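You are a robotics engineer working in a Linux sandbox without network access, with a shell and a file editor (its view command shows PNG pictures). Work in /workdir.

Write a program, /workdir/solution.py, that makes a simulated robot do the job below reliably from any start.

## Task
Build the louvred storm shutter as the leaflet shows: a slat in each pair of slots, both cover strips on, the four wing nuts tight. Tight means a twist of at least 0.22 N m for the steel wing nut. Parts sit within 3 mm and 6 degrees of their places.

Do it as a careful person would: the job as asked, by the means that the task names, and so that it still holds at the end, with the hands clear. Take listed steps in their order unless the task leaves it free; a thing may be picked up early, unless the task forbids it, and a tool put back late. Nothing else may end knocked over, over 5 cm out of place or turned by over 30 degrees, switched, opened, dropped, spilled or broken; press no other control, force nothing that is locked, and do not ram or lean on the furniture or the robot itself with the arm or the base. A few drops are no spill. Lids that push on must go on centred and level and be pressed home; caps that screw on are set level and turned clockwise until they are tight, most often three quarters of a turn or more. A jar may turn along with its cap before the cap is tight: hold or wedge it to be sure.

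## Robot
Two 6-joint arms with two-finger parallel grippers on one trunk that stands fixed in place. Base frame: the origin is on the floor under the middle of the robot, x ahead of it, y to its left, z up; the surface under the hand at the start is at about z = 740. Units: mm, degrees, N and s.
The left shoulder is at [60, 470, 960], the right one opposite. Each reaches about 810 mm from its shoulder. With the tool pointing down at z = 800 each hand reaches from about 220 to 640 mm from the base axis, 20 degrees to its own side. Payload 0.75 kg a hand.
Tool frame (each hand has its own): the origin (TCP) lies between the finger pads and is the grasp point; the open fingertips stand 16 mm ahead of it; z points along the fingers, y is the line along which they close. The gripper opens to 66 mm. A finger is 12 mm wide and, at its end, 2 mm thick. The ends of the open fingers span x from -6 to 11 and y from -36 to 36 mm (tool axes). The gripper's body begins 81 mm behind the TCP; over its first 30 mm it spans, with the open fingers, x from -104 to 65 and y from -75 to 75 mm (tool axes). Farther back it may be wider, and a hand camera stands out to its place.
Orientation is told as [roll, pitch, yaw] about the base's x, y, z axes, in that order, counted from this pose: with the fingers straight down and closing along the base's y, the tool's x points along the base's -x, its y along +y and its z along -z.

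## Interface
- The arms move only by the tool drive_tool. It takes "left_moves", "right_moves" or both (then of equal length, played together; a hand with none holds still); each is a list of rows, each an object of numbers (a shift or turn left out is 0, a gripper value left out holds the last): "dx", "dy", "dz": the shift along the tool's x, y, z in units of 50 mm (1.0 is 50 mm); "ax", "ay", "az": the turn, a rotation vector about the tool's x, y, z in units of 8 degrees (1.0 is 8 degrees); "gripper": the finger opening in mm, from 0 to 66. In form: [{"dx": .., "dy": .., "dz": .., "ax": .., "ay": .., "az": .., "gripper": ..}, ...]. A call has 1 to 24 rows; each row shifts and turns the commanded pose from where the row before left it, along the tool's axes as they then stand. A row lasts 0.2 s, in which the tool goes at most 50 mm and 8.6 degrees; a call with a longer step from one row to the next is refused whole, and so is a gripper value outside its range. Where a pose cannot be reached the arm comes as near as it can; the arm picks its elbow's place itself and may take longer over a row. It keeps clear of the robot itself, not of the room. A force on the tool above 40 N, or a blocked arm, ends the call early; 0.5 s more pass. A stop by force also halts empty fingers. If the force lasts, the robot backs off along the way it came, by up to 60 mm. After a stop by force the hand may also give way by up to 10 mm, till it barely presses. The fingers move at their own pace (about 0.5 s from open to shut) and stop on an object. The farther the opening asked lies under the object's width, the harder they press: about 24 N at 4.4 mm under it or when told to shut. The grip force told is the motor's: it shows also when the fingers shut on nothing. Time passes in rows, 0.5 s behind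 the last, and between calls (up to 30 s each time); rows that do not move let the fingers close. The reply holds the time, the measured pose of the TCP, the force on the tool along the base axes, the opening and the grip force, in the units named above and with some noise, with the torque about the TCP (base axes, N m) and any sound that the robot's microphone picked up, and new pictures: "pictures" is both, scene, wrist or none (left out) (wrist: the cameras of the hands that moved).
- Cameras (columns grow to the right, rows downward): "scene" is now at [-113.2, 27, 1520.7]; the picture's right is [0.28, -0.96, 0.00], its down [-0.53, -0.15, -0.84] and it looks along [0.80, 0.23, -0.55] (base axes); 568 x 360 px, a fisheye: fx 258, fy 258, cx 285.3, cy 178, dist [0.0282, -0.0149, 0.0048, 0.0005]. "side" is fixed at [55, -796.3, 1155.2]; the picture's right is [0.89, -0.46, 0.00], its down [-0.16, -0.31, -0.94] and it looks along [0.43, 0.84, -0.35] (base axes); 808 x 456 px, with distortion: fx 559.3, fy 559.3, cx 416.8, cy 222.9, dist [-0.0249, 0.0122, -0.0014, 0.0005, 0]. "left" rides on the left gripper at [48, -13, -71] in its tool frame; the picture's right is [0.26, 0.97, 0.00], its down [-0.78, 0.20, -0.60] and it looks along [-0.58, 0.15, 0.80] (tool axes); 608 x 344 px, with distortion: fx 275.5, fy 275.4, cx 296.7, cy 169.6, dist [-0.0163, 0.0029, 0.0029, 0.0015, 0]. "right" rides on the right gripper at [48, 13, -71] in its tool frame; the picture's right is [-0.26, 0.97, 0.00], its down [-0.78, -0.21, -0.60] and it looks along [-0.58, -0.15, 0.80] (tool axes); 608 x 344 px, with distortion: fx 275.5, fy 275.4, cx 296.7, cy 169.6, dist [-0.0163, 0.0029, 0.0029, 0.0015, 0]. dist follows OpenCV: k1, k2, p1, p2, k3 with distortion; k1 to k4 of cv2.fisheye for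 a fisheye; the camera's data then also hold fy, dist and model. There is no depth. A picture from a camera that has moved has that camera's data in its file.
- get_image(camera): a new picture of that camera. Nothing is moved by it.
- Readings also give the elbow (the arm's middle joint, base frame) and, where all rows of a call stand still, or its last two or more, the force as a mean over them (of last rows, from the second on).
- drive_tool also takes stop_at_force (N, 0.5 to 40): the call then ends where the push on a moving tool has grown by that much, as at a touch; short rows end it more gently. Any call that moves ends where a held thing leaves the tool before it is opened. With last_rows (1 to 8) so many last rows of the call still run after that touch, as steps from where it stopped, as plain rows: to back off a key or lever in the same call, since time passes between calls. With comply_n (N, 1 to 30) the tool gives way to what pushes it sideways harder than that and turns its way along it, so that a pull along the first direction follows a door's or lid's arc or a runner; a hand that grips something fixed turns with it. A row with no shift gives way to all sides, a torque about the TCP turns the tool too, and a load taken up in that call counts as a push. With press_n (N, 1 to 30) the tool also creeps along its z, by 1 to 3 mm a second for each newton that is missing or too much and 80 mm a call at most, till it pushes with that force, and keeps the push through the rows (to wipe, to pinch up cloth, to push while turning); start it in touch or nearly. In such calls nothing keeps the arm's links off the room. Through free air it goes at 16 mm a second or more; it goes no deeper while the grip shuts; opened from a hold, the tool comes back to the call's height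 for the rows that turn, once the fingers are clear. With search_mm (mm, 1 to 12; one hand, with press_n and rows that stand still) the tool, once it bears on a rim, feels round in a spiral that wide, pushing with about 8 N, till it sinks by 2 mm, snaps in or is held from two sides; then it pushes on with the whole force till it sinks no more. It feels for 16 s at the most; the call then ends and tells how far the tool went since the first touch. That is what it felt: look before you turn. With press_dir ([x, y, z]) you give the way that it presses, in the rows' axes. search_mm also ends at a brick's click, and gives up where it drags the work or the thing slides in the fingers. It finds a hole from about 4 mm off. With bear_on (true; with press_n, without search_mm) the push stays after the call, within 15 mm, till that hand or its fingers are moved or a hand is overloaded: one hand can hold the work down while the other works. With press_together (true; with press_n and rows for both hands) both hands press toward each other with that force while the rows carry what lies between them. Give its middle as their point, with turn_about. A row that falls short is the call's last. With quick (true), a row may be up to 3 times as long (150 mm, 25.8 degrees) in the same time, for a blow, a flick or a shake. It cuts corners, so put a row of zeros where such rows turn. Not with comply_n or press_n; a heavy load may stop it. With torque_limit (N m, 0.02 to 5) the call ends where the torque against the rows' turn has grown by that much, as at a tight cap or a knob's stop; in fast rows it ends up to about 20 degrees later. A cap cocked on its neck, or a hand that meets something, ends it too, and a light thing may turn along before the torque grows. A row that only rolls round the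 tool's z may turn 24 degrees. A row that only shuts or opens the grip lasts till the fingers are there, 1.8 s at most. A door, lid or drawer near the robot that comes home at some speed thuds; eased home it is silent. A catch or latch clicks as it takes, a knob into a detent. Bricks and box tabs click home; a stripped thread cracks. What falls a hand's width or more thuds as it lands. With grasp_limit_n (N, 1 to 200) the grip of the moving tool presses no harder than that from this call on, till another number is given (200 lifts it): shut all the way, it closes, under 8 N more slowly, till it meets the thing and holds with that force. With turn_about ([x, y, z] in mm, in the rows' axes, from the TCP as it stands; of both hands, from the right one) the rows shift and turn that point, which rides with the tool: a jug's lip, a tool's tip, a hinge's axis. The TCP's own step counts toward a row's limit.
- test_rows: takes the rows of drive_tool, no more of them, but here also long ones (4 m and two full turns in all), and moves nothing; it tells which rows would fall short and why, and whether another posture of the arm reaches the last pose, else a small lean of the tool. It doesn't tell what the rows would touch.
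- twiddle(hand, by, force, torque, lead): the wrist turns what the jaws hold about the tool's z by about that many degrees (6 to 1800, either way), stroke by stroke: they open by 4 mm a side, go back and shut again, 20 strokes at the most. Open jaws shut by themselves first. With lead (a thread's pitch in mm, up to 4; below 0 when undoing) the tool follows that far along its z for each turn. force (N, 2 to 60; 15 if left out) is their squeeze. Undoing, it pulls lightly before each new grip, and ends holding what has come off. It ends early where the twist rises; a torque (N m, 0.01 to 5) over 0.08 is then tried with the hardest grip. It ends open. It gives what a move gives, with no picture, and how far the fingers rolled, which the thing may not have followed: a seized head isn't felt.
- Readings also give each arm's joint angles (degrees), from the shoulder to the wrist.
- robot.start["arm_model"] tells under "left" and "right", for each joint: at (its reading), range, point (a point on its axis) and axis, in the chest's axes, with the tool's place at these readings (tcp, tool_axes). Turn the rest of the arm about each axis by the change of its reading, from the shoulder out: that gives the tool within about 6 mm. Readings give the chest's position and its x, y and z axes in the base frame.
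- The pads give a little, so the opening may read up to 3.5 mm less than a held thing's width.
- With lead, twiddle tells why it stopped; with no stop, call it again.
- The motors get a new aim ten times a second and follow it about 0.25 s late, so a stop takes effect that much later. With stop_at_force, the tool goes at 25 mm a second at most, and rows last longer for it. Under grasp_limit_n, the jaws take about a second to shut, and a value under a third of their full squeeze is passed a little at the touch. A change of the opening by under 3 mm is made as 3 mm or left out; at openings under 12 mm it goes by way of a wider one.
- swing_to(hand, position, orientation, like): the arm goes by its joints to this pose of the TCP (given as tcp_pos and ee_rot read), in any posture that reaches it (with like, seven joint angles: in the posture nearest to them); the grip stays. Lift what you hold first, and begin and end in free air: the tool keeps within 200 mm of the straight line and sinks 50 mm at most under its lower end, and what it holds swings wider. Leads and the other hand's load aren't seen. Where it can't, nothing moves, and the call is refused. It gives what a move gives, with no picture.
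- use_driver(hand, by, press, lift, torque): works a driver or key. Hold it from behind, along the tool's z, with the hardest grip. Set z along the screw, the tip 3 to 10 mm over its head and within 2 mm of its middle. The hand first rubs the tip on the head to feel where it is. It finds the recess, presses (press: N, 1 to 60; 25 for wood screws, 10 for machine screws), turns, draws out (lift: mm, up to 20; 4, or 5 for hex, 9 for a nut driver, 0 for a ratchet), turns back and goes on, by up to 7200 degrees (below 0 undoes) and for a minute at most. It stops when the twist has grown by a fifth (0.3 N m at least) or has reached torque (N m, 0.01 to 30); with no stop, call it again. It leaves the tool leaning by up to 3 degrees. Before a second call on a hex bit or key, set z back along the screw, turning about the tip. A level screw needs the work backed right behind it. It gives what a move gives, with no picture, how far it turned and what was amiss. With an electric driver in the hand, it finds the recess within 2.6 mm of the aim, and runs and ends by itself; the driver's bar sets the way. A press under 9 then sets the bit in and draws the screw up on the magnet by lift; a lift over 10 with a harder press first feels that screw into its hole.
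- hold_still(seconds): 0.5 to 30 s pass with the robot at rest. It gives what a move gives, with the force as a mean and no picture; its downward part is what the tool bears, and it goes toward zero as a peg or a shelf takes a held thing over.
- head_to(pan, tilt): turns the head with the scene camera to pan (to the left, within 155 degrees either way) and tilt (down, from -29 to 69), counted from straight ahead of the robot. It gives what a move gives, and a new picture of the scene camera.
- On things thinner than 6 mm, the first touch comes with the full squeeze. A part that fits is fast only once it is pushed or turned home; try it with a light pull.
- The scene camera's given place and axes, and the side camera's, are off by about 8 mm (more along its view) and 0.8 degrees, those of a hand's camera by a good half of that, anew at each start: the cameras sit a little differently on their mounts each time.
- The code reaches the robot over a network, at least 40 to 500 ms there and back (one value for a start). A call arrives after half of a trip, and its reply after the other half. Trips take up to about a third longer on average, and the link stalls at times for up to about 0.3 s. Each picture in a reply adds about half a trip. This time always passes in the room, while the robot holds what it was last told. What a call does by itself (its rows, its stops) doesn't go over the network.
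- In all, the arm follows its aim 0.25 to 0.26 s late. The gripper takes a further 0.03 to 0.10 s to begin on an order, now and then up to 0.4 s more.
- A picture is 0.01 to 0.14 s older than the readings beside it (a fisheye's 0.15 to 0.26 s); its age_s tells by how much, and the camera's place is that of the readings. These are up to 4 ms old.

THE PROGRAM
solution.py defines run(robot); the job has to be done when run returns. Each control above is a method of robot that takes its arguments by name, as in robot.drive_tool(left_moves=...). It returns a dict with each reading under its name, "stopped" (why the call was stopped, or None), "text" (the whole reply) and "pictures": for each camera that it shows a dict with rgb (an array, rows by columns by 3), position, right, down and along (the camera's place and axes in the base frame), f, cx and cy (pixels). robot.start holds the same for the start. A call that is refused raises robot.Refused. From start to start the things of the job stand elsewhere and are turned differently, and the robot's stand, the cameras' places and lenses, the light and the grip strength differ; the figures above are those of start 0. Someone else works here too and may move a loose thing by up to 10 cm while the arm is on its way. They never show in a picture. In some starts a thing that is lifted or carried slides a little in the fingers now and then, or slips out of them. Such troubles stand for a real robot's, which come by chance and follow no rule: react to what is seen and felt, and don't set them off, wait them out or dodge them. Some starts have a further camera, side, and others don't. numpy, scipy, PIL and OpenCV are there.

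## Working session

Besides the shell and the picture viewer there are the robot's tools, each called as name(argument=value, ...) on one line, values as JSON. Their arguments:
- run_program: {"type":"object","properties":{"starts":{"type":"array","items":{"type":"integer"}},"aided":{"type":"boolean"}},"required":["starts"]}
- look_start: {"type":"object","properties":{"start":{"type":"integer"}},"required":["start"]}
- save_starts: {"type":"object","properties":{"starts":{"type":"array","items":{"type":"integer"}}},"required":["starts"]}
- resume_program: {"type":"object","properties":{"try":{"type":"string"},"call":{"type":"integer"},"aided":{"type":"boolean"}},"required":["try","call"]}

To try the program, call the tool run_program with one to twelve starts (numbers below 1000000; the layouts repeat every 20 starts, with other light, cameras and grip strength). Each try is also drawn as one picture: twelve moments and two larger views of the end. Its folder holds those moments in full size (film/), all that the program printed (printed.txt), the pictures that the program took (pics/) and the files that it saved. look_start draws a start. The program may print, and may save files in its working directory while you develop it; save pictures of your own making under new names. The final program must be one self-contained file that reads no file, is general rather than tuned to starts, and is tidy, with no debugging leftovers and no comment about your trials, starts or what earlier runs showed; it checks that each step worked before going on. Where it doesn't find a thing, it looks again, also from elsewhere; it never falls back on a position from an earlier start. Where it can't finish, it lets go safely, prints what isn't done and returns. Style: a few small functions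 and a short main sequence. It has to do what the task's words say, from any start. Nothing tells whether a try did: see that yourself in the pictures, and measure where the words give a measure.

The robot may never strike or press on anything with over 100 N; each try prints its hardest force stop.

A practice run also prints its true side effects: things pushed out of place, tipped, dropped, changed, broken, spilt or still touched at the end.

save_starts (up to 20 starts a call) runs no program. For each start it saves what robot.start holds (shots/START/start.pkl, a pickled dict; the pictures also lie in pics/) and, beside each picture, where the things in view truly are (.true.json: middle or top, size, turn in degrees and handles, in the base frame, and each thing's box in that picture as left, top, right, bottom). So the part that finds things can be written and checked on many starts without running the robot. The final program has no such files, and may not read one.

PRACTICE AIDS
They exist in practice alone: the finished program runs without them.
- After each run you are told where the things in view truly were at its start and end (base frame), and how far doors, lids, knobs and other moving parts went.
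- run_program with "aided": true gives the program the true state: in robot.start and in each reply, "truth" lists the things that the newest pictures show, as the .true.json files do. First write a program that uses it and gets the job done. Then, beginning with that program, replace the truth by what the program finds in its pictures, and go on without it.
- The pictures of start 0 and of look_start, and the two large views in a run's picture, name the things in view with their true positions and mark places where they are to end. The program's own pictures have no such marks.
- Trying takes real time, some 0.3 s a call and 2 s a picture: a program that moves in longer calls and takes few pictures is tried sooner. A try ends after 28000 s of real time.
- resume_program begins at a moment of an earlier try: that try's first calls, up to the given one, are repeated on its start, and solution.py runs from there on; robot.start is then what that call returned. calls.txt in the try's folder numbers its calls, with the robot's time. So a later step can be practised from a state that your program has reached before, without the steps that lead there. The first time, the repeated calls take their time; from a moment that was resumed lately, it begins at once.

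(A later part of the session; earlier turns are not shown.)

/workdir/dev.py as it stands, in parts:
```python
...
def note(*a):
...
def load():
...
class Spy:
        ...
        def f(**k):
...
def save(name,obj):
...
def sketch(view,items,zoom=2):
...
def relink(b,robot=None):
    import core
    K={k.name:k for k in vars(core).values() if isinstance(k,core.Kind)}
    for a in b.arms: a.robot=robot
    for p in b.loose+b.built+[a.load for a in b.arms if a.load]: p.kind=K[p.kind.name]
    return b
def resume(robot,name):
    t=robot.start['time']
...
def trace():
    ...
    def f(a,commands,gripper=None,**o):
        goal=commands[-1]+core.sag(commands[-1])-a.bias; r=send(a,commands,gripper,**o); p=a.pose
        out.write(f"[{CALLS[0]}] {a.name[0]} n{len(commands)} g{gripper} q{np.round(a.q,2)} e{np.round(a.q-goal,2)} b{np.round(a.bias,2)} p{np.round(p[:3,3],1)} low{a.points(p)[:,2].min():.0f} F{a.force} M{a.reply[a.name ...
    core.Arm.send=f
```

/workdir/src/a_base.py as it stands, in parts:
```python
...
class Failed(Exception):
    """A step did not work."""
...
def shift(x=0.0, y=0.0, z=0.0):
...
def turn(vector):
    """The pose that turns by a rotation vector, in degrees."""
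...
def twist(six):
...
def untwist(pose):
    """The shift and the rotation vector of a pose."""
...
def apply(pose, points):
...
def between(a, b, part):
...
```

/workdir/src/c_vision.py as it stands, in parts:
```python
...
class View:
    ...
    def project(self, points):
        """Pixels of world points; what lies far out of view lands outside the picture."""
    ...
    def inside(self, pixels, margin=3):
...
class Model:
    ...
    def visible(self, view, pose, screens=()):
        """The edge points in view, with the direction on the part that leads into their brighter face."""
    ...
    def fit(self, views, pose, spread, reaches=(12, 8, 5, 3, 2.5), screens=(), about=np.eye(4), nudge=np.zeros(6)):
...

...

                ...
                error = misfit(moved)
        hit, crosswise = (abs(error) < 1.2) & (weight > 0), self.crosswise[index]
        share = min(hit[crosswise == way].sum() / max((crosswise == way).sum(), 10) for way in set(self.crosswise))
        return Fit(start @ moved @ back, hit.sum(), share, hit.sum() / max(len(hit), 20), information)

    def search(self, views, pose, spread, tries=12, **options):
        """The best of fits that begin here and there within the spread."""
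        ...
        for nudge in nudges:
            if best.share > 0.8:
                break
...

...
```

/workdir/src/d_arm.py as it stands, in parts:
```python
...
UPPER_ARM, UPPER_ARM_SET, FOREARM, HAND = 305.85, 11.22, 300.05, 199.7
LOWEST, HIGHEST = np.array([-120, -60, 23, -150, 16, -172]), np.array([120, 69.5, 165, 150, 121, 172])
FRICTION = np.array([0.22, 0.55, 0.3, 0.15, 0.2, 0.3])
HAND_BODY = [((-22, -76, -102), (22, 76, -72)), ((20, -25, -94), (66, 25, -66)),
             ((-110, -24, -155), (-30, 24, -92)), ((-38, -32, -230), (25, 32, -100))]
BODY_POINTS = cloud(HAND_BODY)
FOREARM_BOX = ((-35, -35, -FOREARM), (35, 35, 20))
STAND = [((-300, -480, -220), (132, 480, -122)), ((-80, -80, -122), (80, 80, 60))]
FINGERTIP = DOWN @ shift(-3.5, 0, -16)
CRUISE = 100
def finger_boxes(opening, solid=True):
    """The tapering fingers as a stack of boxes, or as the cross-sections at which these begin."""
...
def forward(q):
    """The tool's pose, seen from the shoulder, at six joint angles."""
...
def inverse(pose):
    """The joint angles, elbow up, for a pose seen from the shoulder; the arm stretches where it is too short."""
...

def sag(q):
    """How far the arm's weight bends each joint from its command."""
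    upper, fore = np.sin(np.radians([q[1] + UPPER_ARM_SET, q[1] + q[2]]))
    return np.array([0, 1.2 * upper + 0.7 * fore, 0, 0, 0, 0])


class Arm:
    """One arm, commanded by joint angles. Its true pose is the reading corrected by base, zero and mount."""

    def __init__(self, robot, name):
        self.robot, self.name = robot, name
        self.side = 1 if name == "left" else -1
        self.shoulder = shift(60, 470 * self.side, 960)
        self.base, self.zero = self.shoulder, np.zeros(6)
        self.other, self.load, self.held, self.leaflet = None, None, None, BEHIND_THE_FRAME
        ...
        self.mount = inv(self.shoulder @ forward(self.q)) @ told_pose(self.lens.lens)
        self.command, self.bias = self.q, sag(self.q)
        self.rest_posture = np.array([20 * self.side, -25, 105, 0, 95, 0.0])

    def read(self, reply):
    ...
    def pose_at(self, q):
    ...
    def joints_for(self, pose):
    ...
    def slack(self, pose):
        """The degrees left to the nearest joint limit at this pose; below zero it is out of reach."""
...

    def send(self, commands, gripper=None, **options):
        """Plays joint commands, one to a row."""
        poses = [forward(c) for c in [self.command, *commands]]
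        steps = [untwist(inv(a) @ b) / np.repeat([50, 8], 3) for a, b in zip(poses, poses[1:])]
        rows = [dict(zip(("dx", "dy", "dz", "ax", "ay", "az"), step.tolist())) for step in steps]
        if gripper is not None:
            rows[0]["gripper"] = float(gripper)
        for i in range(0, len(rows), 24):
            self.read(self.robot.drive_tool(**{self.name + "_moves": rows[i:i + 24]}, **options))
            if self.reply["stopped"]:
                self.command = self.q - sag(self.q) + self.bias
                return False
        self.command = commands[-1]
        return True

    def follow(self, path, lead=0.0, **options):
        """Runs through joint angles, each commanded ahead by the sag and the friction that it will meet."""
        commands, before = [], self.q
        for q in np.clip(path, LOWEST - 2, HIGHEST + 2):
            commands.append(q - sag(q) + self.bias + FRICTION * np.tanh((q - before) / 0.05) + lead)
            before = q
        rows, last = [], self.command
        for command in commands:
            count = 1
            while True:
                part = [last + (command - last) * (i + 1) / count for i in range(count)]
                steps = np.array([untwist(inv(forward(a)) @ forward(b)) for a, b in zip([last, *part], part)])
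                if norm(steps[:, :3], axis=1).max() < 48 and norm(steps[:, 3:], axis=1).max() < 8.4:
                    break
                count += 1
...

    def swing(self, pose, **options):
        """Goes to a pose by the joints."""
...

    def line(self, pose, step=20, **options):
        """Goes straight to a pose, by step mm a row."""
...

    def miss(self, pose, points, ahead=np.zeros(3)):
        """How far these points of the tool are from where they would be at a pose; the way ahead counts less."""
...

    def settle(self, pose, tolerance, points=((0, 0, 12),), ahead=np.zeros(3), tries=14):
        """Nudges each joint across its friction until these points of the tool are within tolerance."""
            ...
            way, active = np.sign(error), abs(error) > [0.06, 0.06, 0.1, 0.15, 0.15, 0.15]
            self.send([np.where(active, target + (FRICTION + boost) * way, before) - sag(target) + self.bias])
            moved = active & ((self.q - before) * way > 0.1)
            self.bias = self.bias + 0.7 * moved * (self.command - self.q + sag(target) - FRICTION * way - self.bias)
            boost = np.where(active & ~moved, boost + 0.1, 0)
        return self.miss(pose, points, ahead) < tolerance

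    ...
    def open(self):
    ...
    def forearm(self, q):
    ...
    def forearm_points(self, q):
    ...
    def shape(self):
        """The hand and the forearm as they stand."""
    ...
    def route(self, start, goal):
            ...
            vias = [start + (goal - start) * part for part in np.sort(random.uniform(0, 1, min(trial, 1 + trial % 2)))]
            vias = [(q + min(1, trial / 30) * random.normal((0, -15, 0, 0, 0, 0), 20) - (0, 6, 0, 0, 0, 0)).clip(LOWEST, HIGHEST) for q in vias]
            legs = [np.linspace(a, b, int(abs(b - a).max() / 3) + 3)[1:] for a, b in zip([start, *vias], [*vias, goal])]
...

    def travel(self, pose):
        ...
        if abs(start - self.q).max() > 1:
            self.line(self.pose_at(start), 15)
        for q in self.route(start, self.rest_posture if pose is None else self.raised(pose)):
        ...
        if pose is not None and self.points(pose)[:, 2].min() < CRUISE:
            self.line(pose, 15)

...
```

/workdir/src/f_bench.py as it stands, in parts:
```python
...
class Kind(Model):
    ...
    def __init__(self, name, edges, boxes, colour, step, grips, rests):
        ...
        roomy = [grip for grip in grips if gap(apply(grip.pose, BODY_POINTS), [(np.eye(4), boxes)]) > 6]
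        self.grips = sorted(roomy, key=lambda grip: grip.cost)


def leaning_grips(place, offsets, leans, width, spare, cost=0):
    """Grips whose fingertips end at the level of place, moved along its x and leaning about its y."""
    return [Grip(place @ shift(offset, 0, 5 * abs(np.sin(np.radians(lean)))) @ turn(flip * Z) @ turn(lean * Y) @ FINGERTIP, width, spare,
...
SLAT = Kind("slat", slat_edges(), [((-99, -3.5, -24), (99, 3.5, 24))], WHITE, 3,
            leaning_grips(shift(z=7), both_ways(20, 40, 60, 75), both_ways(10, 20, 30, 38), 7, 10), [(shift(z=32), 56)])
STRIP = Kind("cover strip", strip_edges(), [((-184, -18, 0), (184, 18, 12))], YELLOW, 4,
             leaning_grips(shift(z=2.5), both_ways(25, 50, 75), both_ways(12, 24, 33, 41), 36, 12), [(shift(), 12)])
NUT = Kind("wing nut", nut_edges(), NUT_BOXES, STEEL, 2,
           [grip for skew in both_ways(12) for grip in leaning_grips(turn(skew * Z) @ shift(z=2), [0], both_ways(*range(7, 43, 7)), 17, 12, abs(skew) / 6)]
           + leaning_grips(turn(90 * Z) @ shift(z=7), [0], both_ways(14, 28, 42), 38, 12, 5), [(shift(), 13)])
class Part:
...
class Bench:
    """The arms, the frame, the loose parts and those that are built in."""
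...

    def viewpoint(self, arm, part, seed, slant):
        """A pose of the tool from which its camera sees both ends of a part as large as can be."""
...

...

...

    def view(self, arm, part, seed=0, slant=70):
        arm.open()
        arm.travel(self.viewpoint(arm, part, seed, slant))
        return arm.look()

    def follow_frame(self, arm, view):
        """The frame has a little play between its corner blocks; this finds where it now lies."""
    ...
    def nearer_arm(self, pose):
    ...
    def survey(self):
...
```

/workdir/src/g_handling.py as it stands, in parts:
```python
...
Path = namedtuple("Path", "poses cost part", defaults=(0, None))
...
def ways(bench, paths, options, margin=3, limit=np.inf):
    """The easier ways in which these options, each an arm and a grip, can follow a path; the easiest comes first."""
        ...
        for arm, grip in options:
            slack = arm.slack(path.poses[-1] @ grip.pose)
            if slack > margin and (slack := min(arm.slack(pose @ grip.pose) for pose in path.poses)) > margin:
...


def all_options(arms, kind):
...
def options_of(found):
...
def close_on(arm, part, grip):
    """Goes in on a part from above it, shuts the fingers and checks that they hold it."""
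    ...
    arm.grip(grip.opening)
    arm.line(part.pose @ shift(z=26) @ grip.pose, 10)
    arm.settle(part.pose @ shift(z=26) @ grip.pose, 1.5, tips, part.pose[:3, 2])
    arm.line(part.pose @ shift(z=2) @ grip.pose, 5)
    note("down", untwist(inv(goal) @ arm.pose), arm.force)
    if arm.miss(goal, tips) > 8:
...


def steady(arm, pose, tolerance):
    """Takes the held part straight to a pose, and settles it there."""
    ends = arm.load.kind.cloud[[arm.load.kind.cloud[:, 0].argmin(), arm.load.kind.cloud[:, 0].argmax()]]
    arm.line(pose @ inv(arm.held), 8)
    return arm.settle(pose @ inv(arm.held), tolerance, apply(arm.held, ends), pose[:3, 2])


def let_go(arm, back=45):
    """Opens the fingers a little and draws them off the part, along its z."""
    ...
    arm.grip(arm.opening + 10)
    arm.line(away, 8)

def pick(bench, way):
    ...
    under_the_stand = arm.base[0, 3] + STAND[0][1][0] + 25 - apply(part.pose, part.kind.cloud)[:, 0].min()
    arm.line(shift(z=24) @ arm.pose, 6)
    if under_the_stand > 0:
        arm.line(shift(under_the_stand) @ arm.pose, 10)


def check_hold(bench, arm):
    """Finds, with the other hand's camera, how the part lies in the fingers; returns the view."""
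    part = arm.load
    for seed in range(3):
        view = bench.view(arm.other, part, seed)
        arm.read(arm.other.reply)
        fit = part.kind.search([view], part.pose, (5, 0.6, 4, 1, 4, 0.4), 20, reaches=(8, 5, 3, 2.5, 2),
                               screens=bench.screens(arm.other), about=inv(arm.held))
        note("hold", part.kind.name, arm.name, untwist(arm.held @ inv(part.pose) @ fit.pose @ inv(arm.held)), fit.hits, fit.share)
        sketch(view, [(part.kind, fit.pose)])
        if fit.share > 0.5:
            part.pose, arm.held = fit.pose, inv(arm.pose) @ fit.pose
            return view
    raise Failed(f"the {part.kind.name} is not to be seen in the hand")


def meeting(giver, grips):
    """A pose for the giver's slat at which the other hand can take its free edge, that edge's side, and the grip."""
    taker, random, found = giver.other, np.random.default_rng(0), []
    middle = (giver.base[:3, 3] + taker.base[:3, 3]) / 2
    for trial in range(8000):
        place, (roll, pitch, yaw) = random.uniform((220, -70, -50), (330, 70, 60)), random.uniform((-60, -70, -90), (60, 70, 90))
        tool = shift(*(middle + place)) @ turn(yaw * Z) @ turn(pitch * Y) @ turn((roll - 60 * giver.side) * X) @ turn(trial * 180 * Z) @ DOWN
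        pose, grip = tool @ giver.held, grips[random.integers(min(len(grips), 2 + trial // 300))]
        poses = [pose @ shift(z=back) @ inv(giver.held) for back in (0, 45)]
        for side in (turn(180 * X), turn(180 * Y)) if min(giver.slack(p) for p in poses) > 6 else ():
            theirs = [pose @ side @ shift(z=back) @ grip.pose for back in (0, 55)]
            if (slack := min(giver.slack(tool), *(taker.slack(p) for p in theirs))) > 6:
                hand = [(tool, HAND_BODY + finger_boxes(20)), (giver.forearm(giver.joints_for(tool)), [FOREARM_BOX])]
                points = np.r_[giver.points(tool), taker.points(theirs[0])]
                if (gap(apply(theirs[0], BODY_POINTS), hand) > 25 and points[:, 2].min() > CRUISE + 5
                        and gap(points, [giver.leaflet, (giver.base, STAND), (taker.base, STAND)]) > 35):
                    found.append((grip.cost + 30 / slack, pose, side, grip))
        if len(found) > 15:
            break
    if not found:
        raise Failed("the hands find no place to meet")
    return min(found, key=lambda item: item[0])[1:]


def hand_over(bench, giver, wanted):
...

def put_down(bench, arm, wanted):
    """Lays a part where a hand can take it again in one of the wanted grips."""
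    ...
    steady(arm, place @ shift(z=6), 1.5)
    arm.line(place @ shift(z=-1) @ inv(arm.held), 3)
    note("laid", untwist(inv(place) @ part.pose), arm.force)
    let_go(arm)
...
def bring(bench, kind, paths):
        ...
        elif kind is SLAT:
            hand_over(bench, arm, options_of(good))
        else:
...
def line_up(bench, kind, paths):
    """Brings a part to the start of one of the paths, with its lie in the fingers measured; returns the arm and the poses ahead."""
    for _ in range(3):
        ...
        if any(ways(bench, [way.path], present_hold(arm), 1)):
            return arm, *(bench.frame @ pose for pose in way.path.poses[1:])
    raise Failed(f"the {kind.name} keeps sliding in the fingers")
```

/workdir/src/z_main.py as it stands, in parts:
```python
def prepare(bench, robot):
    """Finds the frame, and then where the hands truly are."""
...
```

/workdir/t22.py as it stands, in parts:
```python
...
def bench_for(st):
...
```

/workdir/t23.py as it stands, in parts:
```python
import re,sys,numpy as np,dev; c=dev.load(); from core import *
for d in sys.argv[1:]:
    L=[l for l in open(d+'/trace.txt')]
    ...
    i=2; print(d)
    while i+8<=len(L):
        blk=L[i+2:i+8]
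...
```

```bash
cd /workdir && python t23.py runs/017_start18 | sed 's/  */ /g'; tail -c 2500 runs/017_start18/log.txt | tr '\n' '|' | cut -c1-2600
```

```text
runs/017_start18
l [ -0. -20. 110. -3. 78. -0.] sag 0.52 h [0.41 0.35 0.42 0.13 0.15 0.29] mean [ 0.98 -0.74 0.72 -1.35 -0.3 1. ]
l [-11. -0. 99. -2. 68. 30.] sag 0.92 h [0.31 0.48 0.53 0.19 0.06 0.3 ] mean [ 0.51 -0.87 0.43 -1.17 -0.09 0.65]
l [-21. 20. 79. 37. 58. -41.] sag 1.32 h [0.38 0.77 0.35 0.13 0.16 0.31] mean [ 0.27 -0.98 0.28 -1.22 -0.24 0.26]
l [-31. 40. 48. -42. 79. 89.] sag 1.64 h [ 0.38 0.77 -0.01 0.18 0.12 0.11] mean [ 0.21 -0.88 -0.41 -0.31 0.46 -0.01]
l [-41. 56. 26. -2. 70. -1.] sag 1.80 h [0.37 0.8 0.08 0.09 0.05 0.31] mean [ 0.12 0.04 -2.53 -0.5 1.55 0.13]
l [-31. 19. 109. 78. 38. -92.] sag 1.16 h [0.32 0.66 0.47 0.21 0.27 0.18] mean [ 0.05 -0.94 -0.17 -1. -0.54 0.28]
l [-31. 30. 88. -91. 89. 99.] sag 1.41 h [0.35 0.69 0.44 0.23 0.11 0.19] mean [ 0.01 -1. -0.34 -0.06 0.32 -0.2 ]
l [ 0. 10. 59. -3. 89. -1.] sag 1.08 h [0.42 0.63 0.32 0.1 0.24 0.38] mean [ 0.98 -0.53 0.24 -1.56 -0.03 0.44]
r [ 1. -18. 112. 2. 81. 1.] sag 0.56 h [-0.22 -0.49 -0.37 -0.22 -0.17 -0.21] mean [-0.74 -0.56 0.49 1.23 -0.14 -0.7 ]
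r [ 11. 2. 101. 2. 71. -30.] sag 0.96 h [-0.33 -0.54 -0.45 -0.21 -0.16 -0.22] mean [-0.39 -0.68 0.07 0.92 0.1 -0.47]
r [ 21. 22. 80. -38. 61. 41.] sag 1.34 h [-0.33 -0.73 -0.41 -0.27 -0.09 -0.07] mean [-0.19 -0.75 -0.31 0.95 0.15 -0.53]
r [ 31. 42. 50. 41. 82. -89.] sag 1.66 h [-0.37 -0.83 -0.12 -0.11 -0.14 -0.37] mean [-0.16 -0.44 -1.37 -0.1 0.78 0.54]
r [41. 58. 29. 1. 72. 2.] sag 1.82 h [-0.31 -0.88 0.31 -0.27 -0.22 -0.18] mean [-0.16 0.31 -2.76 0.21 1.73 -0.14]
r [ 31. 21. 111. -78. 41. 91.] sag 1.16 h [-0.42 -0.65 -0.41 -0.38 -0.17 0.06] mean [-0.09 -0.94 -0.16 0.71 -0.26 -0.35]
r [ 31. 32. 90. 91. 92. -99.] sag 1.41 h [-0.4 -0.69 -0.46 -0.19 -0.09 -0.29] mean [-0.13 -0.94 -0.3 -0.17 0.01 0.28]
r [ 0. 11. 61. 2. 91. 1.] sag 1.12 h [-0.23 -0.69 -0.4 -0.25 -0.18 -0.26] mean [-0.72 -0.57 0.23 1.22 0.04 -0.26]
8]|right_tcp_pos: [288.2, -552.8, 1104.9]|right_ee_rot: [1.1, -4.2, -19.8]|right_contact_force: [0.1, 0.1, 1.5]|right_moment: [-0.01, -0.05, 0.0]|right_opening: 66.0|right_grip_force: 0.2|right_joint angles: [-21.0, -24.1, 0.0, 105.3, 1.2, 94.7, -1.1]|right_elbow: [-3.9, -446.0, 1257.8]|right joints allow a turn about the tool's z of: [170.0, -170.0]|chest position: [-0.1, 0.1, 960.2]|chest axes: [[1.0, 0.0, 0.0], [0.0, 1.0, 0.0], [0.0, 0.0, 1.0]]|head pan, tilt: [-15.3, 45.6] ['stopped', 'text', 'time', 'left_tcp_pos', 'left_ee_rot', 'left_contact_force', 'left_moment', 'left_opening', 'left_grip_force', 'left_joint angles', 'left_elbow', 'right_tcp_pos', 'right_ee_rot', 'right_contact_force', 'right_moment', 'right_opening', 'right_grip_force', 'right_joint angles', 'right_elbow', "right joints allow a turn about the tool's z of", 'chest position', 'chest axes', 'head pan, tilt', 'pictures']|[135] [100, -10, 130, -100, 70, 100] [  99.73   -8.87  130.36 -100.58   70.48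  100.36] None : 0.1|right_joint angles: [99.8, -8.9, 0.0, 130.3, -100.5, 70.5, 100.3]|right_elbow: [57.9, -458.1, 1265.9]|right joints allow a turn about the tool's z of: [70.0, -270.0]|chest position: [-0.1, 0.1, 960.2]|chest axes: [[1.0, 0.0, 0.0], [0.0, 1.0, 0.0], [0.0, 0.0, 1.0]]|head pan, tilt: [-15.3, 45.6]|[136] [110, -40, 150, -60, 90, 50] [109.32 -36.61 149.14 -63.69  88.68  54.73] None as far as the arm can: row 7 (row 7: the arm would meet the robot's body; short by 17.0 mm and 4.0 degrees)|right joints allow a turn about the tool's z of: [120.0, -70.0]|chest position: [-0.1, 0.1, 960.2]|chest axes: [[1.0, 0.0, 0.0], [0.0, 1.0, 0.0], [0.0, 0.0, 1.0]]|head pan, tilt: [-15.3, 45.6]|[137] [90, -50, 160, 0, 110, 0] [ 99.4  -41.53 154.04 -32.04  95.47  27.73] None hed as far as the arm can: row 6 (row 6: the arm would meet the robot's body; short by 9.0 mm and 3.0 degrees)|right joints allow a turn about the tool's z of: [50.0, 0.0]|chest position: [-0.1, 0.1, 960.2]|chest axes: [[1.0, 0.0, 0.0], [0.0, 1.0, 0.0], [0.0, 0.0, 1.0]]|head pan, tilt: [-15.3, 45.6]|[138] [60, -55, 140, 60, 110, 0] [109.32 -49.65 148.2   -8.29  84.42  30.96] None s far as the arm can: row 5 (row 5: the arm would meet the robot's body; short by 11.0 mm and 3.0 degrees)|right joints allow a turn about the tool's z of: [140.0, -200.0]|chest position: [-0.1, 0.1, 960.2]|chest axes: [[1.0, 0.0, 0.0], [0.0, 1.0, 0.0], [0.0, 0.0, 1.0]]|head pan, tilt: [-15.3, 45.6]|[139] [109.68 -49.63 146.82 -10.53  84.19  32.84]|
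```

```bash
cd /workdir && export OMP_NUM_THREADS=1 OPENBLAS_NUM_THREADS=1 && grep -o "[^|]\{0,100\}as far as the arm can" runs/017_start18/log.txt | head -2; cat > t24.py <<'E'
import dev; c=dev.load(); from core import *
R=[np.load(f'runs/017_start18/{n}.npy') for n in ('left','right')]
def sagm(q,p):
    up,fo=np.sin(np.radians([q[1]+UPPER_ARM_SET,q[1]+q[2]])); t=(turn(-q[0]*Z)@forward(q))[:3,2]
    return np.array([0,p[0]*up+p[1]*fo+p[2]*t[0],p[3]*fo+p[4]*t[0],0,0,0]), up,fo,t[0]
def res(x):
    out=[]
    for k,r in enumerate(R):
        D=twist(x[6*k:6*k+6])
        for row in r:
            s,q,d=row[0],row[1:7],row[7:]; cmd=q-d
            sg,up,fo,t=sagm(q,x[12:17]); h=x[17:23]+np.array([0,x[23]*up+x[24]*fo,x[25]*fo,0,0,0])
            pred=forward(q-sg+h*s); out.append(untwist(inv(pred)@D@forward(cmd))*[1,1,1,4,4,4])
    return np.array(out)
s=least_squares(lambda x:res(x).ravel(),np.zeros(26)); x=s.x
print('D',x[:12]); print('sag',x[12:17],'h',x[17:23],x[23:]); e=res(x)/[1,1,1,4,4,4]; print('rms',e.std(0)); print('mean rms per posture',e.reshape(-1,6,6).mean(1).std(0))
E
python t24.py
```

```text
[136] [110, -40, 150, -60, 90, 50] [109.32 -36.61 149.14 -63.69  88.68  54.73] None as far as the arm can
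[137] [90, -50, 160, 0, 110, 0] [ 99.4  -41.53 154.04 -32.04  95.47  27.73] None hed as far as the arm can
D [ 2.19 -1.78 -1.64 -1.23 -0.91 -0.01  2.85  1.92 -0.91  0.93 -0.98 -0.06]
sag [ 1.06  0.52 -0.02  0.77  0.11] h [0.36 0.74 0.85 0.12 0.05 0.27] [ 0.05 -0.18 -0.44]
rms [0.91 0.67 0.91 0.17 0.22 0.19]
mean rms per posture [0.48 0.35 0.44 0.1  0.14 0.13]
```

```bash
cd /workdir && export OMP_NUM_THREADS=1 OPENBLAS_NUM_THREADS=1 && cat >> t24.py <<'E'
for k,r in enumerate(R):
    D=twist(x[6*k:6*k+6])
    for blk in r.reshape(-1,6,13):
        e=np.array([row[1:7]-inverse(D@forward(row[1:7]-row[7:])) for row in blk]); s=blk[:,:1]
        print(blk[0,1:7].round(),'h',-(e*s).mean(0),'mean',e.mean(0))
E
python t24.py | tail -16 | sed 's/  */ /g'
```

```text
[ -0. -20. 110. -3. 78. -0.] h [0.33 0.36 0.4 0.19 0.13 0.25] mean [-0.02 0.3 0.77 0.05 0.07 -0.06]
[-11. -0. 99. -3. 68. 30.] h [0.26 0.49 0.51 0.2 0.06 0.29] mean [ 0.01 0.68 0.72 0.03 0.12 -0.08]
[-21. 20. 79. 37. 58. -41.] h [0.35 0.77 0.33 0.11 0.15 0.32] mean [ 0.01 1.04 0.85 -0.26 0.03 -0.1 ]
[-31. 40. 48. -42. 79. 89.] h [ 0.36 0.76 -0.01 0.14 0.14 0.12] mean [0.05 1.33 0.77 0.28 0.09 0.09]
[-41. 56. 26. -2. 70. -1.] h [ 0.36 0.71 0.23 0.04 -0.02 0.34] mean [ 0.03 1.66 0.38 -0.12 0.31 0.07]
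[-31. 19. 109. 78. 38. -91.] h [0.29 0.67 0.46 0.18 0.25 0.19] mean [ 0.01 1.01 0.43 -0.48 -0.12 0.18]
[-31. 30. 88. -91. 89. 99.] h [0.33 0.7 0.43 0.19 0.13 0.18] mean [-0.03 1.19 0.39 0.44 -0.02 -0.08]
[ 0. 10. 59. -3. 89. -1.] h [0.34 0.63 0.29 0.14 0.24 0.37] mean [ 0. 1.1 0.39 -0.05 0.17 -0.04]
[ -2. -20. 110. -0. 78. -2.] h [0.31 0.39 0.44 0.17 0.13 0.21] mean [-0.04 0.47 0.68 0.15 0.17 0.01]
[ 9. 0. 99. -1. 69. -32.] h [0.35 0.53 0.43 0.21 0.17 0.2 ] mean [-0.01 0.75 0.61 0.03 0.17 0.01]
[ 19. 20. 78. -40. 59. 38.] h [0.33 0.68 0.39 0.21 0.1 0.01] mean [ 0.04 1.12 0.57 0.29 0.18 -0.13]
[ 29. 40. 48. 39. 79. -91.] h [0.41 0.82 0.05 0.05 0.15 0.44] mean [-0.02 1.43 0.41 -0.33 0.22 0.12]
[39. 56. 25. -1. 70. -1.] h [0.32 0.76 0.01 0.19 0.02 0.23] mean [-0.04 1.2 1.28 0.13 -0.09 -0.08]
[ 29. 19. 109. -81. 38. 89.] h [ 0.47 0.63 0.42 0.28 0.24 -0.06] mean [-0.04 0.9 0.62 0.31 -0.12 -0.05]
[ 29. 30. 88. 89. 89. -101.] h [0.41 0.67 0.47 0.17 0.07 0.31] mean [-0.04 1.1 0.65 -0.45 -0.15 -0.02]
[-2. 9. 59. -0. 88. -1.] h [0.32 0.65 0.33 0.17 0.25 0.27] mean [ 0.01 0.89 0.85 0.11 -0.03 0.02]
```

```bash
cd /workdir && export OMP_NUM_THREADS=1 OPENBLAS_NUM_THREADS=1 && python - <<'E'
s=open('src/d_arm.py').read()
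s=s.replace("FRICTION = np.array([0.22, 0.55, 0.3, 0.15, 0.2, 0.3])\n","")
s=s.replace("STAND = [((-300, -480, -220), (132, 480, -122)), ((-80, -80, -122), (80, 80, 60))]",
"STAND = [((-300, -480, -220), (132, 480, -122)), ((-80, -80, -122), (80, 80, 60)),\n         ((-300, 300, -122), (30, 640, 800)), ((-300, -640, -122), (30, -300, 800))]")
a=s.index("def sag(q)"); b=s.index("class Arm")
s=s[:a]+'''def sag(q):
    """How far the arm's weight bends each joint from its command."""
    angles = np.radians([q[1] + UPPER_ARM_SET, q[1] + q[2], q[3], q[4]])
    (upper, fore, roll, pitch), cosine = np.sin(angles), np.cos(angles)
    return np.array([0, 1.06 * upper + 0.52 * fore, 0.7 * fore, -0.45 * roll * pitch * fore,
                     0.4 * (cosine[2] * cosine[3] * fore + pitch * cosine[1]), 0])


def drag(q):
    """How far friction makes each joint trail its command."""
    return np.array([0.33, 0.28 + 0.36 * sag(q)[1], 0.38, 0.17, 0.15, 0.23])


'''+s[b:]
s=s.replace("self.command, self.bias = self.q, sag(self.q)","self.command = self.q - sag(self.q)")
a=s.index("    def send("); b=s.index("    def swing(")
s=s[:a]+'''    def send(self, commands, gripper=None, **options):
        """Plays joint commands, one to a row."""
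        poses = [forward(c) for c in [self.command, *commands]]
        steps = [untwist(inv(a) @ b) / np.repeat([50, 8], 3) for a, b in zip(poses, poses[1:])]
        rows = [dict(zip(("dx", "dy", "dz", "ax", "ay", "az"), step.tolist())) for step in steps]
        if gripper is not None:
            rows[0]["gripper"] = float(gripper)
        for i in range(0, len(rows), 24):
            self.read(self.robot.drive_tool(**{self.name + "_moves": rows[i:i + 24]}, **options))
            if self.reply["stopped"] or "as far as the arm can" in self.reply["text"]:
                self.command = self.q - sag(self.q)
                note("SHORT", self.name, self.reply["text"][self.reply["text"].find("as far as") - 60:][:200])
                raise Failed(f"the {self.name} arm is stopped: {self.reply['stopped'] or 'it cannot go on'}")
        self.command = commands[-1]

    def follow(self, path, **options):
        """Runs through joint angles, each commanded ahead by the sag and the friction that it will meet."""
        rows, before, last = [], self.q, self.command
        for q in np.clip(path, LOWEST - 2, HIGHEST + 2):
            command = q - sag(q) + drag(q) * np.tanh((q - before) / 0.05)
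            for count in itertools.count(1):
                part = np.linspace(last, command, count + 1)
                steps = np.array([untwist(inv(forward(a)) @ forward(b)) for a, b in zip(part, part[1:])])
                if norm(steps[:, :3], axis=1).max() < 48 and norm(steps[:, 3:], axis=1).max() < 8.4:
                    break
            rows, before, last = [*rows, *part[1:]], q, command
        self.send(rows, **options)

'''+s[b:]
a=s.index("    def swing("); b=s.index("    def miss(")
s=s[:a]+'''    def line(self, *poses, step=10):
        """Goes straight from pose to pose, by step mm a row."""
        path = []
        for start, end in zip([self.pose, *poses], poses):
            way = untwist(inv(start) @ end)
            count = int(max(norm(way[:3]) / step, norm(way[3:]) / min(step, 8))) + 1
            path += [self.joints_for(between(start, end, (i + 1) / count)) for i in range(count)]
        self.follow(path)

'''+s[b:]
s=s.replace('''            self.send([np.where(active, target + (FRICTION + boost) * way, before) - sag(target) + self.bias])
            moved = active & ((self.q - before) * way > 0.1)
            self.bias = self.bias + 0.7 * moved * (self.command - self.q + sag(target) - FRICTION * way - self.bias)
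''','''            self.send([np.where(active, target + (drag(target) + boost) * way, before) - sag(target)])
            moved = active & ((self.q - before) * way > 0.1)
            self.command = self.command + 0.5 * moved * (self.q - sag(target) + drag(target) * way - self.command)
''')
s=s.replace("self.line(self.pose_at(start), 15)","self.line(self.pose_at(start), step=15)").replace("self.line(pose, 15)","self.line(pose, step=15)")
s=s.replace("random.normal((0, -15, 0, 0, 0, 0), 20)","random.normal((0, -15, -5, 0, 0, 0), (12, 10, 15, 15, 15, 5))")
open('src/d_arm.py','w').write(s)

s=open('src/c_vision.py').read()
s=s.replace('''        hit, crosswise = (abs(error) < 1.2) & (weight > 0), self.crosswise[index]
''','''        pixels_per_mm = max(view.lens["f"] / norm(view.pose[:3, 3] - pose[:3, 3]) for view in views)
        hit, crosswise = (abs(error) < 0.8 + 0.5 * pixels_per_mm) & (weight > 0), self.crosswise[index]
''').replace("if best.share > 0.8:","if best.share > 0.85:")
open('src/c_vision.py','w').write(s)

s=open('src/f_bench.py').read()
a=s.index("    def viewpoint"); b=s.index("    def view(")
s=s[:a]+'''    def viewpoint(self, arm, part, again, slant):
        """A pose of the tool from which its camera sees both ends of a part as large as can be; again from elsewhere."""
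        random, lens, kind, found = np.random.default_rng(again), arm.lens, part.kind, []
        edges = [apply(part.pose, kind.points + k * kind.along) for k in (0, 1)]

        def worth(sizes):
            return min((sizes * (kind.crosswise + 0.05))[kind.points[:, 0] * side > 0].sum() for side in (1, -1))

        for _ in range(20000):
            way, tilt, far, roll, nod, pan = random.uniform((-180, 0, 150, -180, -22, -15), (180, slant, 260 + np.ptp(kind.points[:, 0]), 180, 8, 15))
            lens.pose = shift(*part.pose[:3, 3]) @ turn(way * Z) @ turn(tilt * Y) @ shift(z=far) @ DOWN @ turn(roll * Z) @ turn((nod, pan, 0))
            tool = lens.pose @ inv(arm.mount)
            if arm.slack(tool) > 4 and not (again and norm((tool @ arm.mount - arm.pose @ arm.mount)[:3, 3]) < 90):
                pixels, ease = [lens.project(points) for points in edges], 1 - abs(arm.joints_for(tool) - arm.q).max() / 600
                found.append((ease * lens.inside(pixels[0], 40) * norm(pixels[1] - pixels[0], axis=1), tool))
            if len(found) > 500:
                break
        things = self.things() + [(part.pose, kind.boxes), arm.leaflet, (arm.base, STAND)] + (arm.other.shape() if arm.other.load else [])
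        best, choice = 0, None
        for sizes, tool in sorted(found, key=lambda item: -worth(item[0])):
            points, lens.pose = np.r_[arm.points(tool), arm.forearm_points(arm.joints_for(tool))], tool @ arm.mount
            if worth(sizes) > best and points[:, 2].min() > 40 and gap(points, things) > 45:
                seen, _ = kind.visible(lens, part.pose, self.screens(arm, part) + [(tool, finger_boxes(54))])
                if worth(sizes * seen) > best:
                    best, choice = worth(sizes * seen), tool
        if choice is None:
            raise Failed(f"the {arm.name} hand finds no place to look from")
        return choice

'''+s[b:]
s=s.replace("def view(self, arm, part, seed=0, slant=70):","def view(self, arm, part, again=0, slant=70):").replace("self.viewpoint(arm, part, seed, slant)","self.viewpoint(arm, part, again, slant)")
open('src/f_bench.py','w').write(s)

s=open('src/g_handling.py').read()
s=s.replace("@ grip.pose, 10)","@ grip.pose)").replace("@ grip.pose, 5)","@ grip.pose, step=5)").replace("inv(arm.held), 8)","inv(arm.held))").replace("arm.line(away, 8)","arm.line(away)")
s=s.replace("@ arm.pose, 6)","@ arm.pose, step=6)").replace("@ arm.pose, 10)","@ arm.pose)").replace("inv(arm.held), 3)\n    note(\"laid\"","inv(arm.held), step=3)\n    note(\"laid\"")
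s=s.replace("arm.line(part.pose @ shift(z=2) @ grip.pose, step=5)","arm.line(part.pose @ shift(z=1) @ grip.pose, step=4)")
a=s.index("def check_hold"); b=s.index("def put_down")
s=s[:a]+'''def check_hold(bench, arm):
    """Finds, with the other hand's camera, how the part lies in the fingers; a surprise has to show in two views."""
    part, views = arm.load, []
    for again in range(4):
        views = [*views[-1:], bench.view(arm.other, part, again)]
        arm.read(arm.other.reply)
        fit = part.kind.search(views, part.pose, (6, 0.6, 4, 1, 4, 0.4), 30, reaches=(16, 10, 6, 4, 2.5, 2),
                               screens=bench.screens(arm.other), about=inv(arm.held))
        note("hold", part.kind.name, arm.name, untwist(arm.held @ inv(part.pose) @ fit.pose @ inv(arm.held)), fit.hits, fit.share, fit.overall)
        sketch(views[-1], [(part.kind, fit.pose)])
        if fit.share > 0.55 and (again or part.kind.apart(fit.pose, part.pose) < 4):
            part.pose, arm.held = fit.pose, inv(arm.pose) @ fit.pose
            return views[-1]
    raise Failed(f"the {part.kind.name} is not to be seen in the hand")


def meeting(giver, wanted):
    """A pose for the giver's slat at which the other hand can take its free edge, that edge's side, and the grip."""
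    taker, random, found = giver.other, np.random.default_rng(0), []
    plans = [(way.cost, way.grip, taker.joints_for(way.path.poses[0] @ way.grip.pose)) for way in wanted if way.arm is taker]
    plans = plans or [(grip.cost, grip, taker.rest_posture) for grip in SLAT.grips]
    middle = (giver.base[:3, 3] + taker.base[:3, 3]) / 2
    for trial in range(12000):
        place, (roll, pitch, yaw) = random.uniform((220, -90, -50), (360, 90, 60)), random.uniform((-60, -70, -90), (60, 70, 90))
        tool = shift(*(middle + place)) @ turn(yaw * Z) @ turn(pitch * Y) @ turn((roll - 60 * giver.side) * X) @ turn(trial * 180 * Z) @ DOWN
        pose, (cost, grip, then) = tool @ giver.held, plans[random.integers(min(len(plans), 4 + trial // 300))]
        if giver.slack(tool) < 6 or giver.slack(pose @ shift(z=45) @ inv(giver.held)) < 6:
            continue
        for side in (turn(180 * X), turn(180 * Y)):
            theirs = [pose @ side @ shift(z=back) @ grip.pose for back in (0, 55)]
            if (slack := min(giver.slack(tool), *(taker.slack(p) for p in theirs))) > 6:
                hand = [(tool, HAND_BODY + finger_boxes(20)), (giver.forearm(giver.joints_for(tool)), [FOREARM_BOX])]
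                points = np.r_[giver.points(tool), taker.points(theirs[0])]
                if (gap(apply(theirs[0], BODY_POINTS), hand) > 25 and points[:, 2].min() > CRUISE + 5
                        and gap(points, [giver.leaflet, (giver.base, STAND), (taker.base, STAND)]) > 35):
                    travel = abs(giver.joints_for(tool) - giver.q).max() + abs(taker.joints_for(theirs[0]) - then).max()
                    found.append((cost + 30 / slack + travel / 40, pose, side, grip))
        if len(found) > 40:
            break
    if not found:
        raise Failed("the hands find no place to meet")
    return min(found, key=lambda item: item[0])[1:]


def hand_over(bench, giver, wanted):
    """Passes a slat to the other hand, in a grip for one of the wanted ways if that hand has any."""
    taker, part = giver.other, giver.load
    pose, side, grip = meeting(giver, wanted)
    note("meet", giver.joints_for(pose @ inv(giver.held)).round(), taker.joints_for(pose @ side @ grip.pose).round(), untwist(grip.pose @ inv(FINGERTIP)).round())
    giver.travel(pose @ inv(giver.held))
    giver.settle(pose @ inv(giver.held), 4)
    check_hold(bench, giver)
    offered = Part(SLAT, part.pose @ side)
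    taker.travel(offered.pose @ shift(z=55) @ grip.pose)
    close_on(taker, offered, grip)
    let_go(giver)


'''+s[b:]
s=s.replace("hand_over(bench, arm, options_of(good))","hand_over(bench, arm, good)")
s=s.replace("return arm, *(bench.frame @ pose for pose in way.path.poses[1:])","return arm, [bench.frame @ pose for pose in way.path.poses]").replace("returns the arm and the poses ahead.","returns the arm and the path's poses.")
open('src/g_handling.py','w').write(s)
s=open('src/f_bench.py').read()
s=s.replace('''        self.grips = sorted(roomy, key=lambda grip: grip.cost)
''','''        self.grips = sorted(roomy, key=lambda grip: grip.cost)

    def apart(self, pose, other):
        return norm(apply(pose, self.cloud) - apply(other, self.cloud), axis=1).max()
''')
open('src/f_bench.py','w').write(s)
s=open('dev.py').read()
s=s.replace("+core.sag(commands[-1])-a.bias;","+core.sag(commands[-1]);").replace(" b{np.round(a.bias,2)}","")
s=s.replace("for a in b.arms: a.robot=robot\n","for a in b.arms:\n        a.robot=robot\n        if hasattr(a,'bias'): a.command=a.command-a.bias; del a.bias\n")
open('dev.py','w').write(s)
E
cat > src/h_steps.py <<'E'


# ---------------------------------------------------------------- the steps


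def carry(arm, *poses, step=3):
    arm.line(*(pose @ inv(arm.held) for pose in poses), step=step)
    note("carry", untwist(inv(poses[-1]) @ arm.load.pose), arm.force)


def is_seated(bench, part, spread, slant):
    """Whether a part shows within 2.5 mm of its place in the frame."""
    for again in range(2):
        arm = bench.nearer_arm(part.pose)
        view = bench.view(arm, part, again, slant)
        bench.follow_frame(arm, view)
        fit = part.kind.fit([view], bench.frame @ part.pose, spread, (6, 4, 2.5, 2), bench.screens(arm, part))
        note("seated", part.kind.name, untwist(inv(bench.frame @ part.pose) @ fit.pose), fit.hits, fit.overall)
        sketch(view, [(part.kind, fit.pose)])
        if fit.overall > 0.6 and part.kind.apart(fit.pose, bench.frame @ part.pose) < 2.5:
            return True
    return False


def release_home(bench, arm, seat, depth, spread, slant):
    """Lets the held part slide to its seat, and helps it with the shut fingers if it sticks."""
    part, way = Part(arm.load.kind, seat), arm.load.pose
    pushed = shift(*(bench.frame @ seat - way)[:3, 3]) @ way
    above, home = (pushed @ shift(z=depth + z) @ inv(arm.held) for z in (45, -3))
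    let_go(arm)
    bench.built.append(part)
    for _ in range(3):
        if is_seated(bench, part, spread, slant):
            return
        note("NOT SEATED")
        arm.grip(0)
        arm.travel(above)
        arm.settle(above, 1)
        arm.line(home, above, step=4)
    bench.built.remove(part)
    raise Failed(f"the {part.kind.name} does not sit in its place")


def slat_paths(seat):
    """One end dips into its slot and leans on the slot's end; then the other end follows. The fingers stop short of the seat."""
    def at(end, aside, back, tilt):
        corner = shift(99 * end, 0, -24)
        return seat @ shift(aside * end, -0.3, back) @ corner @ turn(tilt * end * Y) @ inv(corner)

    return [Path([at(end, *stage) @ turn(flip * Z) for stage in ((-2.5, 90, 3.5), (-2.5, 60, 3.5), (-2.5, 46, 3.5), (4, 46, 3.5), (3.5, 44, 0), (1, short, 0))], short - 25)
            for end in (1, -1) for short in (25, 30, 35) for flip in (0, 180)]


def strip_paths(x):
    """A strip that the arm cannot reach when level is rolled towards the robot."""
    return [Path([shift(x, 0, STUD_TOP + z) @ turn(-roll * Y) @ turn(yaw * Z) for z in (20, 3, -6 if roll else -19)], roll)
            for roll in (0, 6, 12, 17, 22) for yaw in (90, -90)]


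def fit_slat(bench, slot):
    seat = shift(0, slot, 23.3) @ turn(45 * X)
    arm, (start, mouth, dipped, leaning, level, end) = line_up(bench, SLAT, slat_paths(seat))
    ok = steady(arm, mouth, 1)
    note("mouth", ok, untwist(inv(mouth) @ arm.load.pose))
    for stage in ((dipped,), (leaning, level), (end,)):
        carry(arm, *stage, step=2.5)
        if SLAT.apart(arm.load.pose, stage[-1]) > 9:
            break
    else:
        check_hold(bench, arm)
        note("in", untwist(inv(end) @ arm.load.pose))
        if SLAT.apart(arm.load.pose, end) < 9:
            return release_home(bench, arm, seat, 17, (0.3, 0.3, 3, 0.3, 1, 0.1), 25)
    carry(arm, arm.load.pose @ shift(z=25), start, step=6)
    raise Failed("the slat does not enter its slots")


def fit_strip(bench, x):
    arm, (start, mouth, end) = line_up(bench, STRIP, strip_paths(x))
    ok = steady(arm, mouth, 0.6)
    note("mouth", ok, untwist(inv(mouth) @ arm.load.pose), untwist(end))
    for reach in (0, 1.5, 1.5, 2.5, 2.5, 3.5):
        carry(arm, *(shift(*turn(angle * Z)[:2, 0] * reach, -10) @ mouth for angle in range(0, 360 if reach else 1, 45)), step=2.5)
        if (mouth - arm.load.pose)[2, 3] > 6.5:
            carry(arm, end)
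            check_hold(bench, arm)
            note("in", untwist(inv(end) @ arm.load.pose))
            if STRIP.apart(arm.load.pose, end) < 6:
                return release_home(bench, arm, shift(x, 0, FRAME_TOP) @ turn(90 * Z), 9.5, (1, 1, 3, 3, 1, 0.3), 70)
            break
    carry(arm, shift(z=25) @ arm.load.pose, start, step=6)
    raise Failed("the cover strip does not go onto its studs")
E
cat > solution.py <<'E'
import sys,pickle,traceback; sys.path.insert(0,'/workdir')
import dev; from dev import note,sketch
c=dev.load(); from core import *
def attempt(b,name,f,*a):
    for k in range(3):
        try: f(b,*a); dev.save(name,b); return
        except Failed as e:
            note('FAILED',name,e); print('failed',name,e)
            if not any(x.load for x in b.arms) or k==2: raise
def run(robot):
    try:
        robot=dev.Spy(robot,0); dev.trace(); b=Bench(robot)
        prepare(b,robot); b.survey()
        note('found',[sum(p.kind is k for p in b.loose) for k in (SLAT,STRIP,NUT)])
        dev.save('surveyed',b)
        for i,slot in enumerate(SLOTS): attempt(b,f'slat{i}',fit_slat,slot)
        for i,x in enumerate((108,-108)): attempt(b,f'strip{i}',fit_strip,x)
    except Exception: note(traceback.format_exc()); print('EXCEPTION')
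E
python t22.py 0 19 10
python - <<'E'
import sys,time; sys.path.insert(0,'/workdir')
from t22 import *
b,F=bench_for(18); seat=shift(0,126,23.3)@turn(45*X)
good=list(ways(b,slat_paths(seat),all_options(b.arms,SLAT)))
a=b.left; a.load=b.loose.pop(0); a.held=inv(SLAT.grips[0].pose)
t=time.time(); pose,side,grip=meeting(a,good); print(time.time()-t,untwist(pose),a.joints_for(pose@inv(a.held)),b.right.joints_for(pose@side@grip.pose))
a.q=a.joints_for(pose@inv(a.held)); a.load.pose=pose; a.opening=6
t=time.time(); T=b.viewpoint(b.right,a.load,0,70); print(time.time()-t,untwist(inv(pose)@T@b.right.mount))
E
```

```text
0 [490.0, 100.0] l3/l3 l4/l4 l0>r4 l0>r3 l0>r2 l0>r1 l0>r1 l0>r11r10 | r0>l5 | r4/l0 27s
19 [540.0, 50.0] l17/l17r10 l0>r6 l0>r4 l0>r3 l0>r2 l0>r1 l0>r1 l0>r11r10 | r1>l21r12 | r3/l1 25s
10 [490.0, 50.0] l4/l4 l0>r3 l0>r3 l0>r1 l0>r1 l0>r1 l0>r1 l0>r10r10 | r0>l7 | r3/l0 31s
0.40171289443969727 [ 22.4  -37.52 246.26 -88.55  26.75  19.15] [ -42.03   43.15   79.32 -114.18   60.25   10.47] [ 25.36  22.89 114.6  111.61  68.88 -21.89]
1.8269376754760742 [-118.95 -150.6   -88.97  -69.12   -0.16  -52.64]
```

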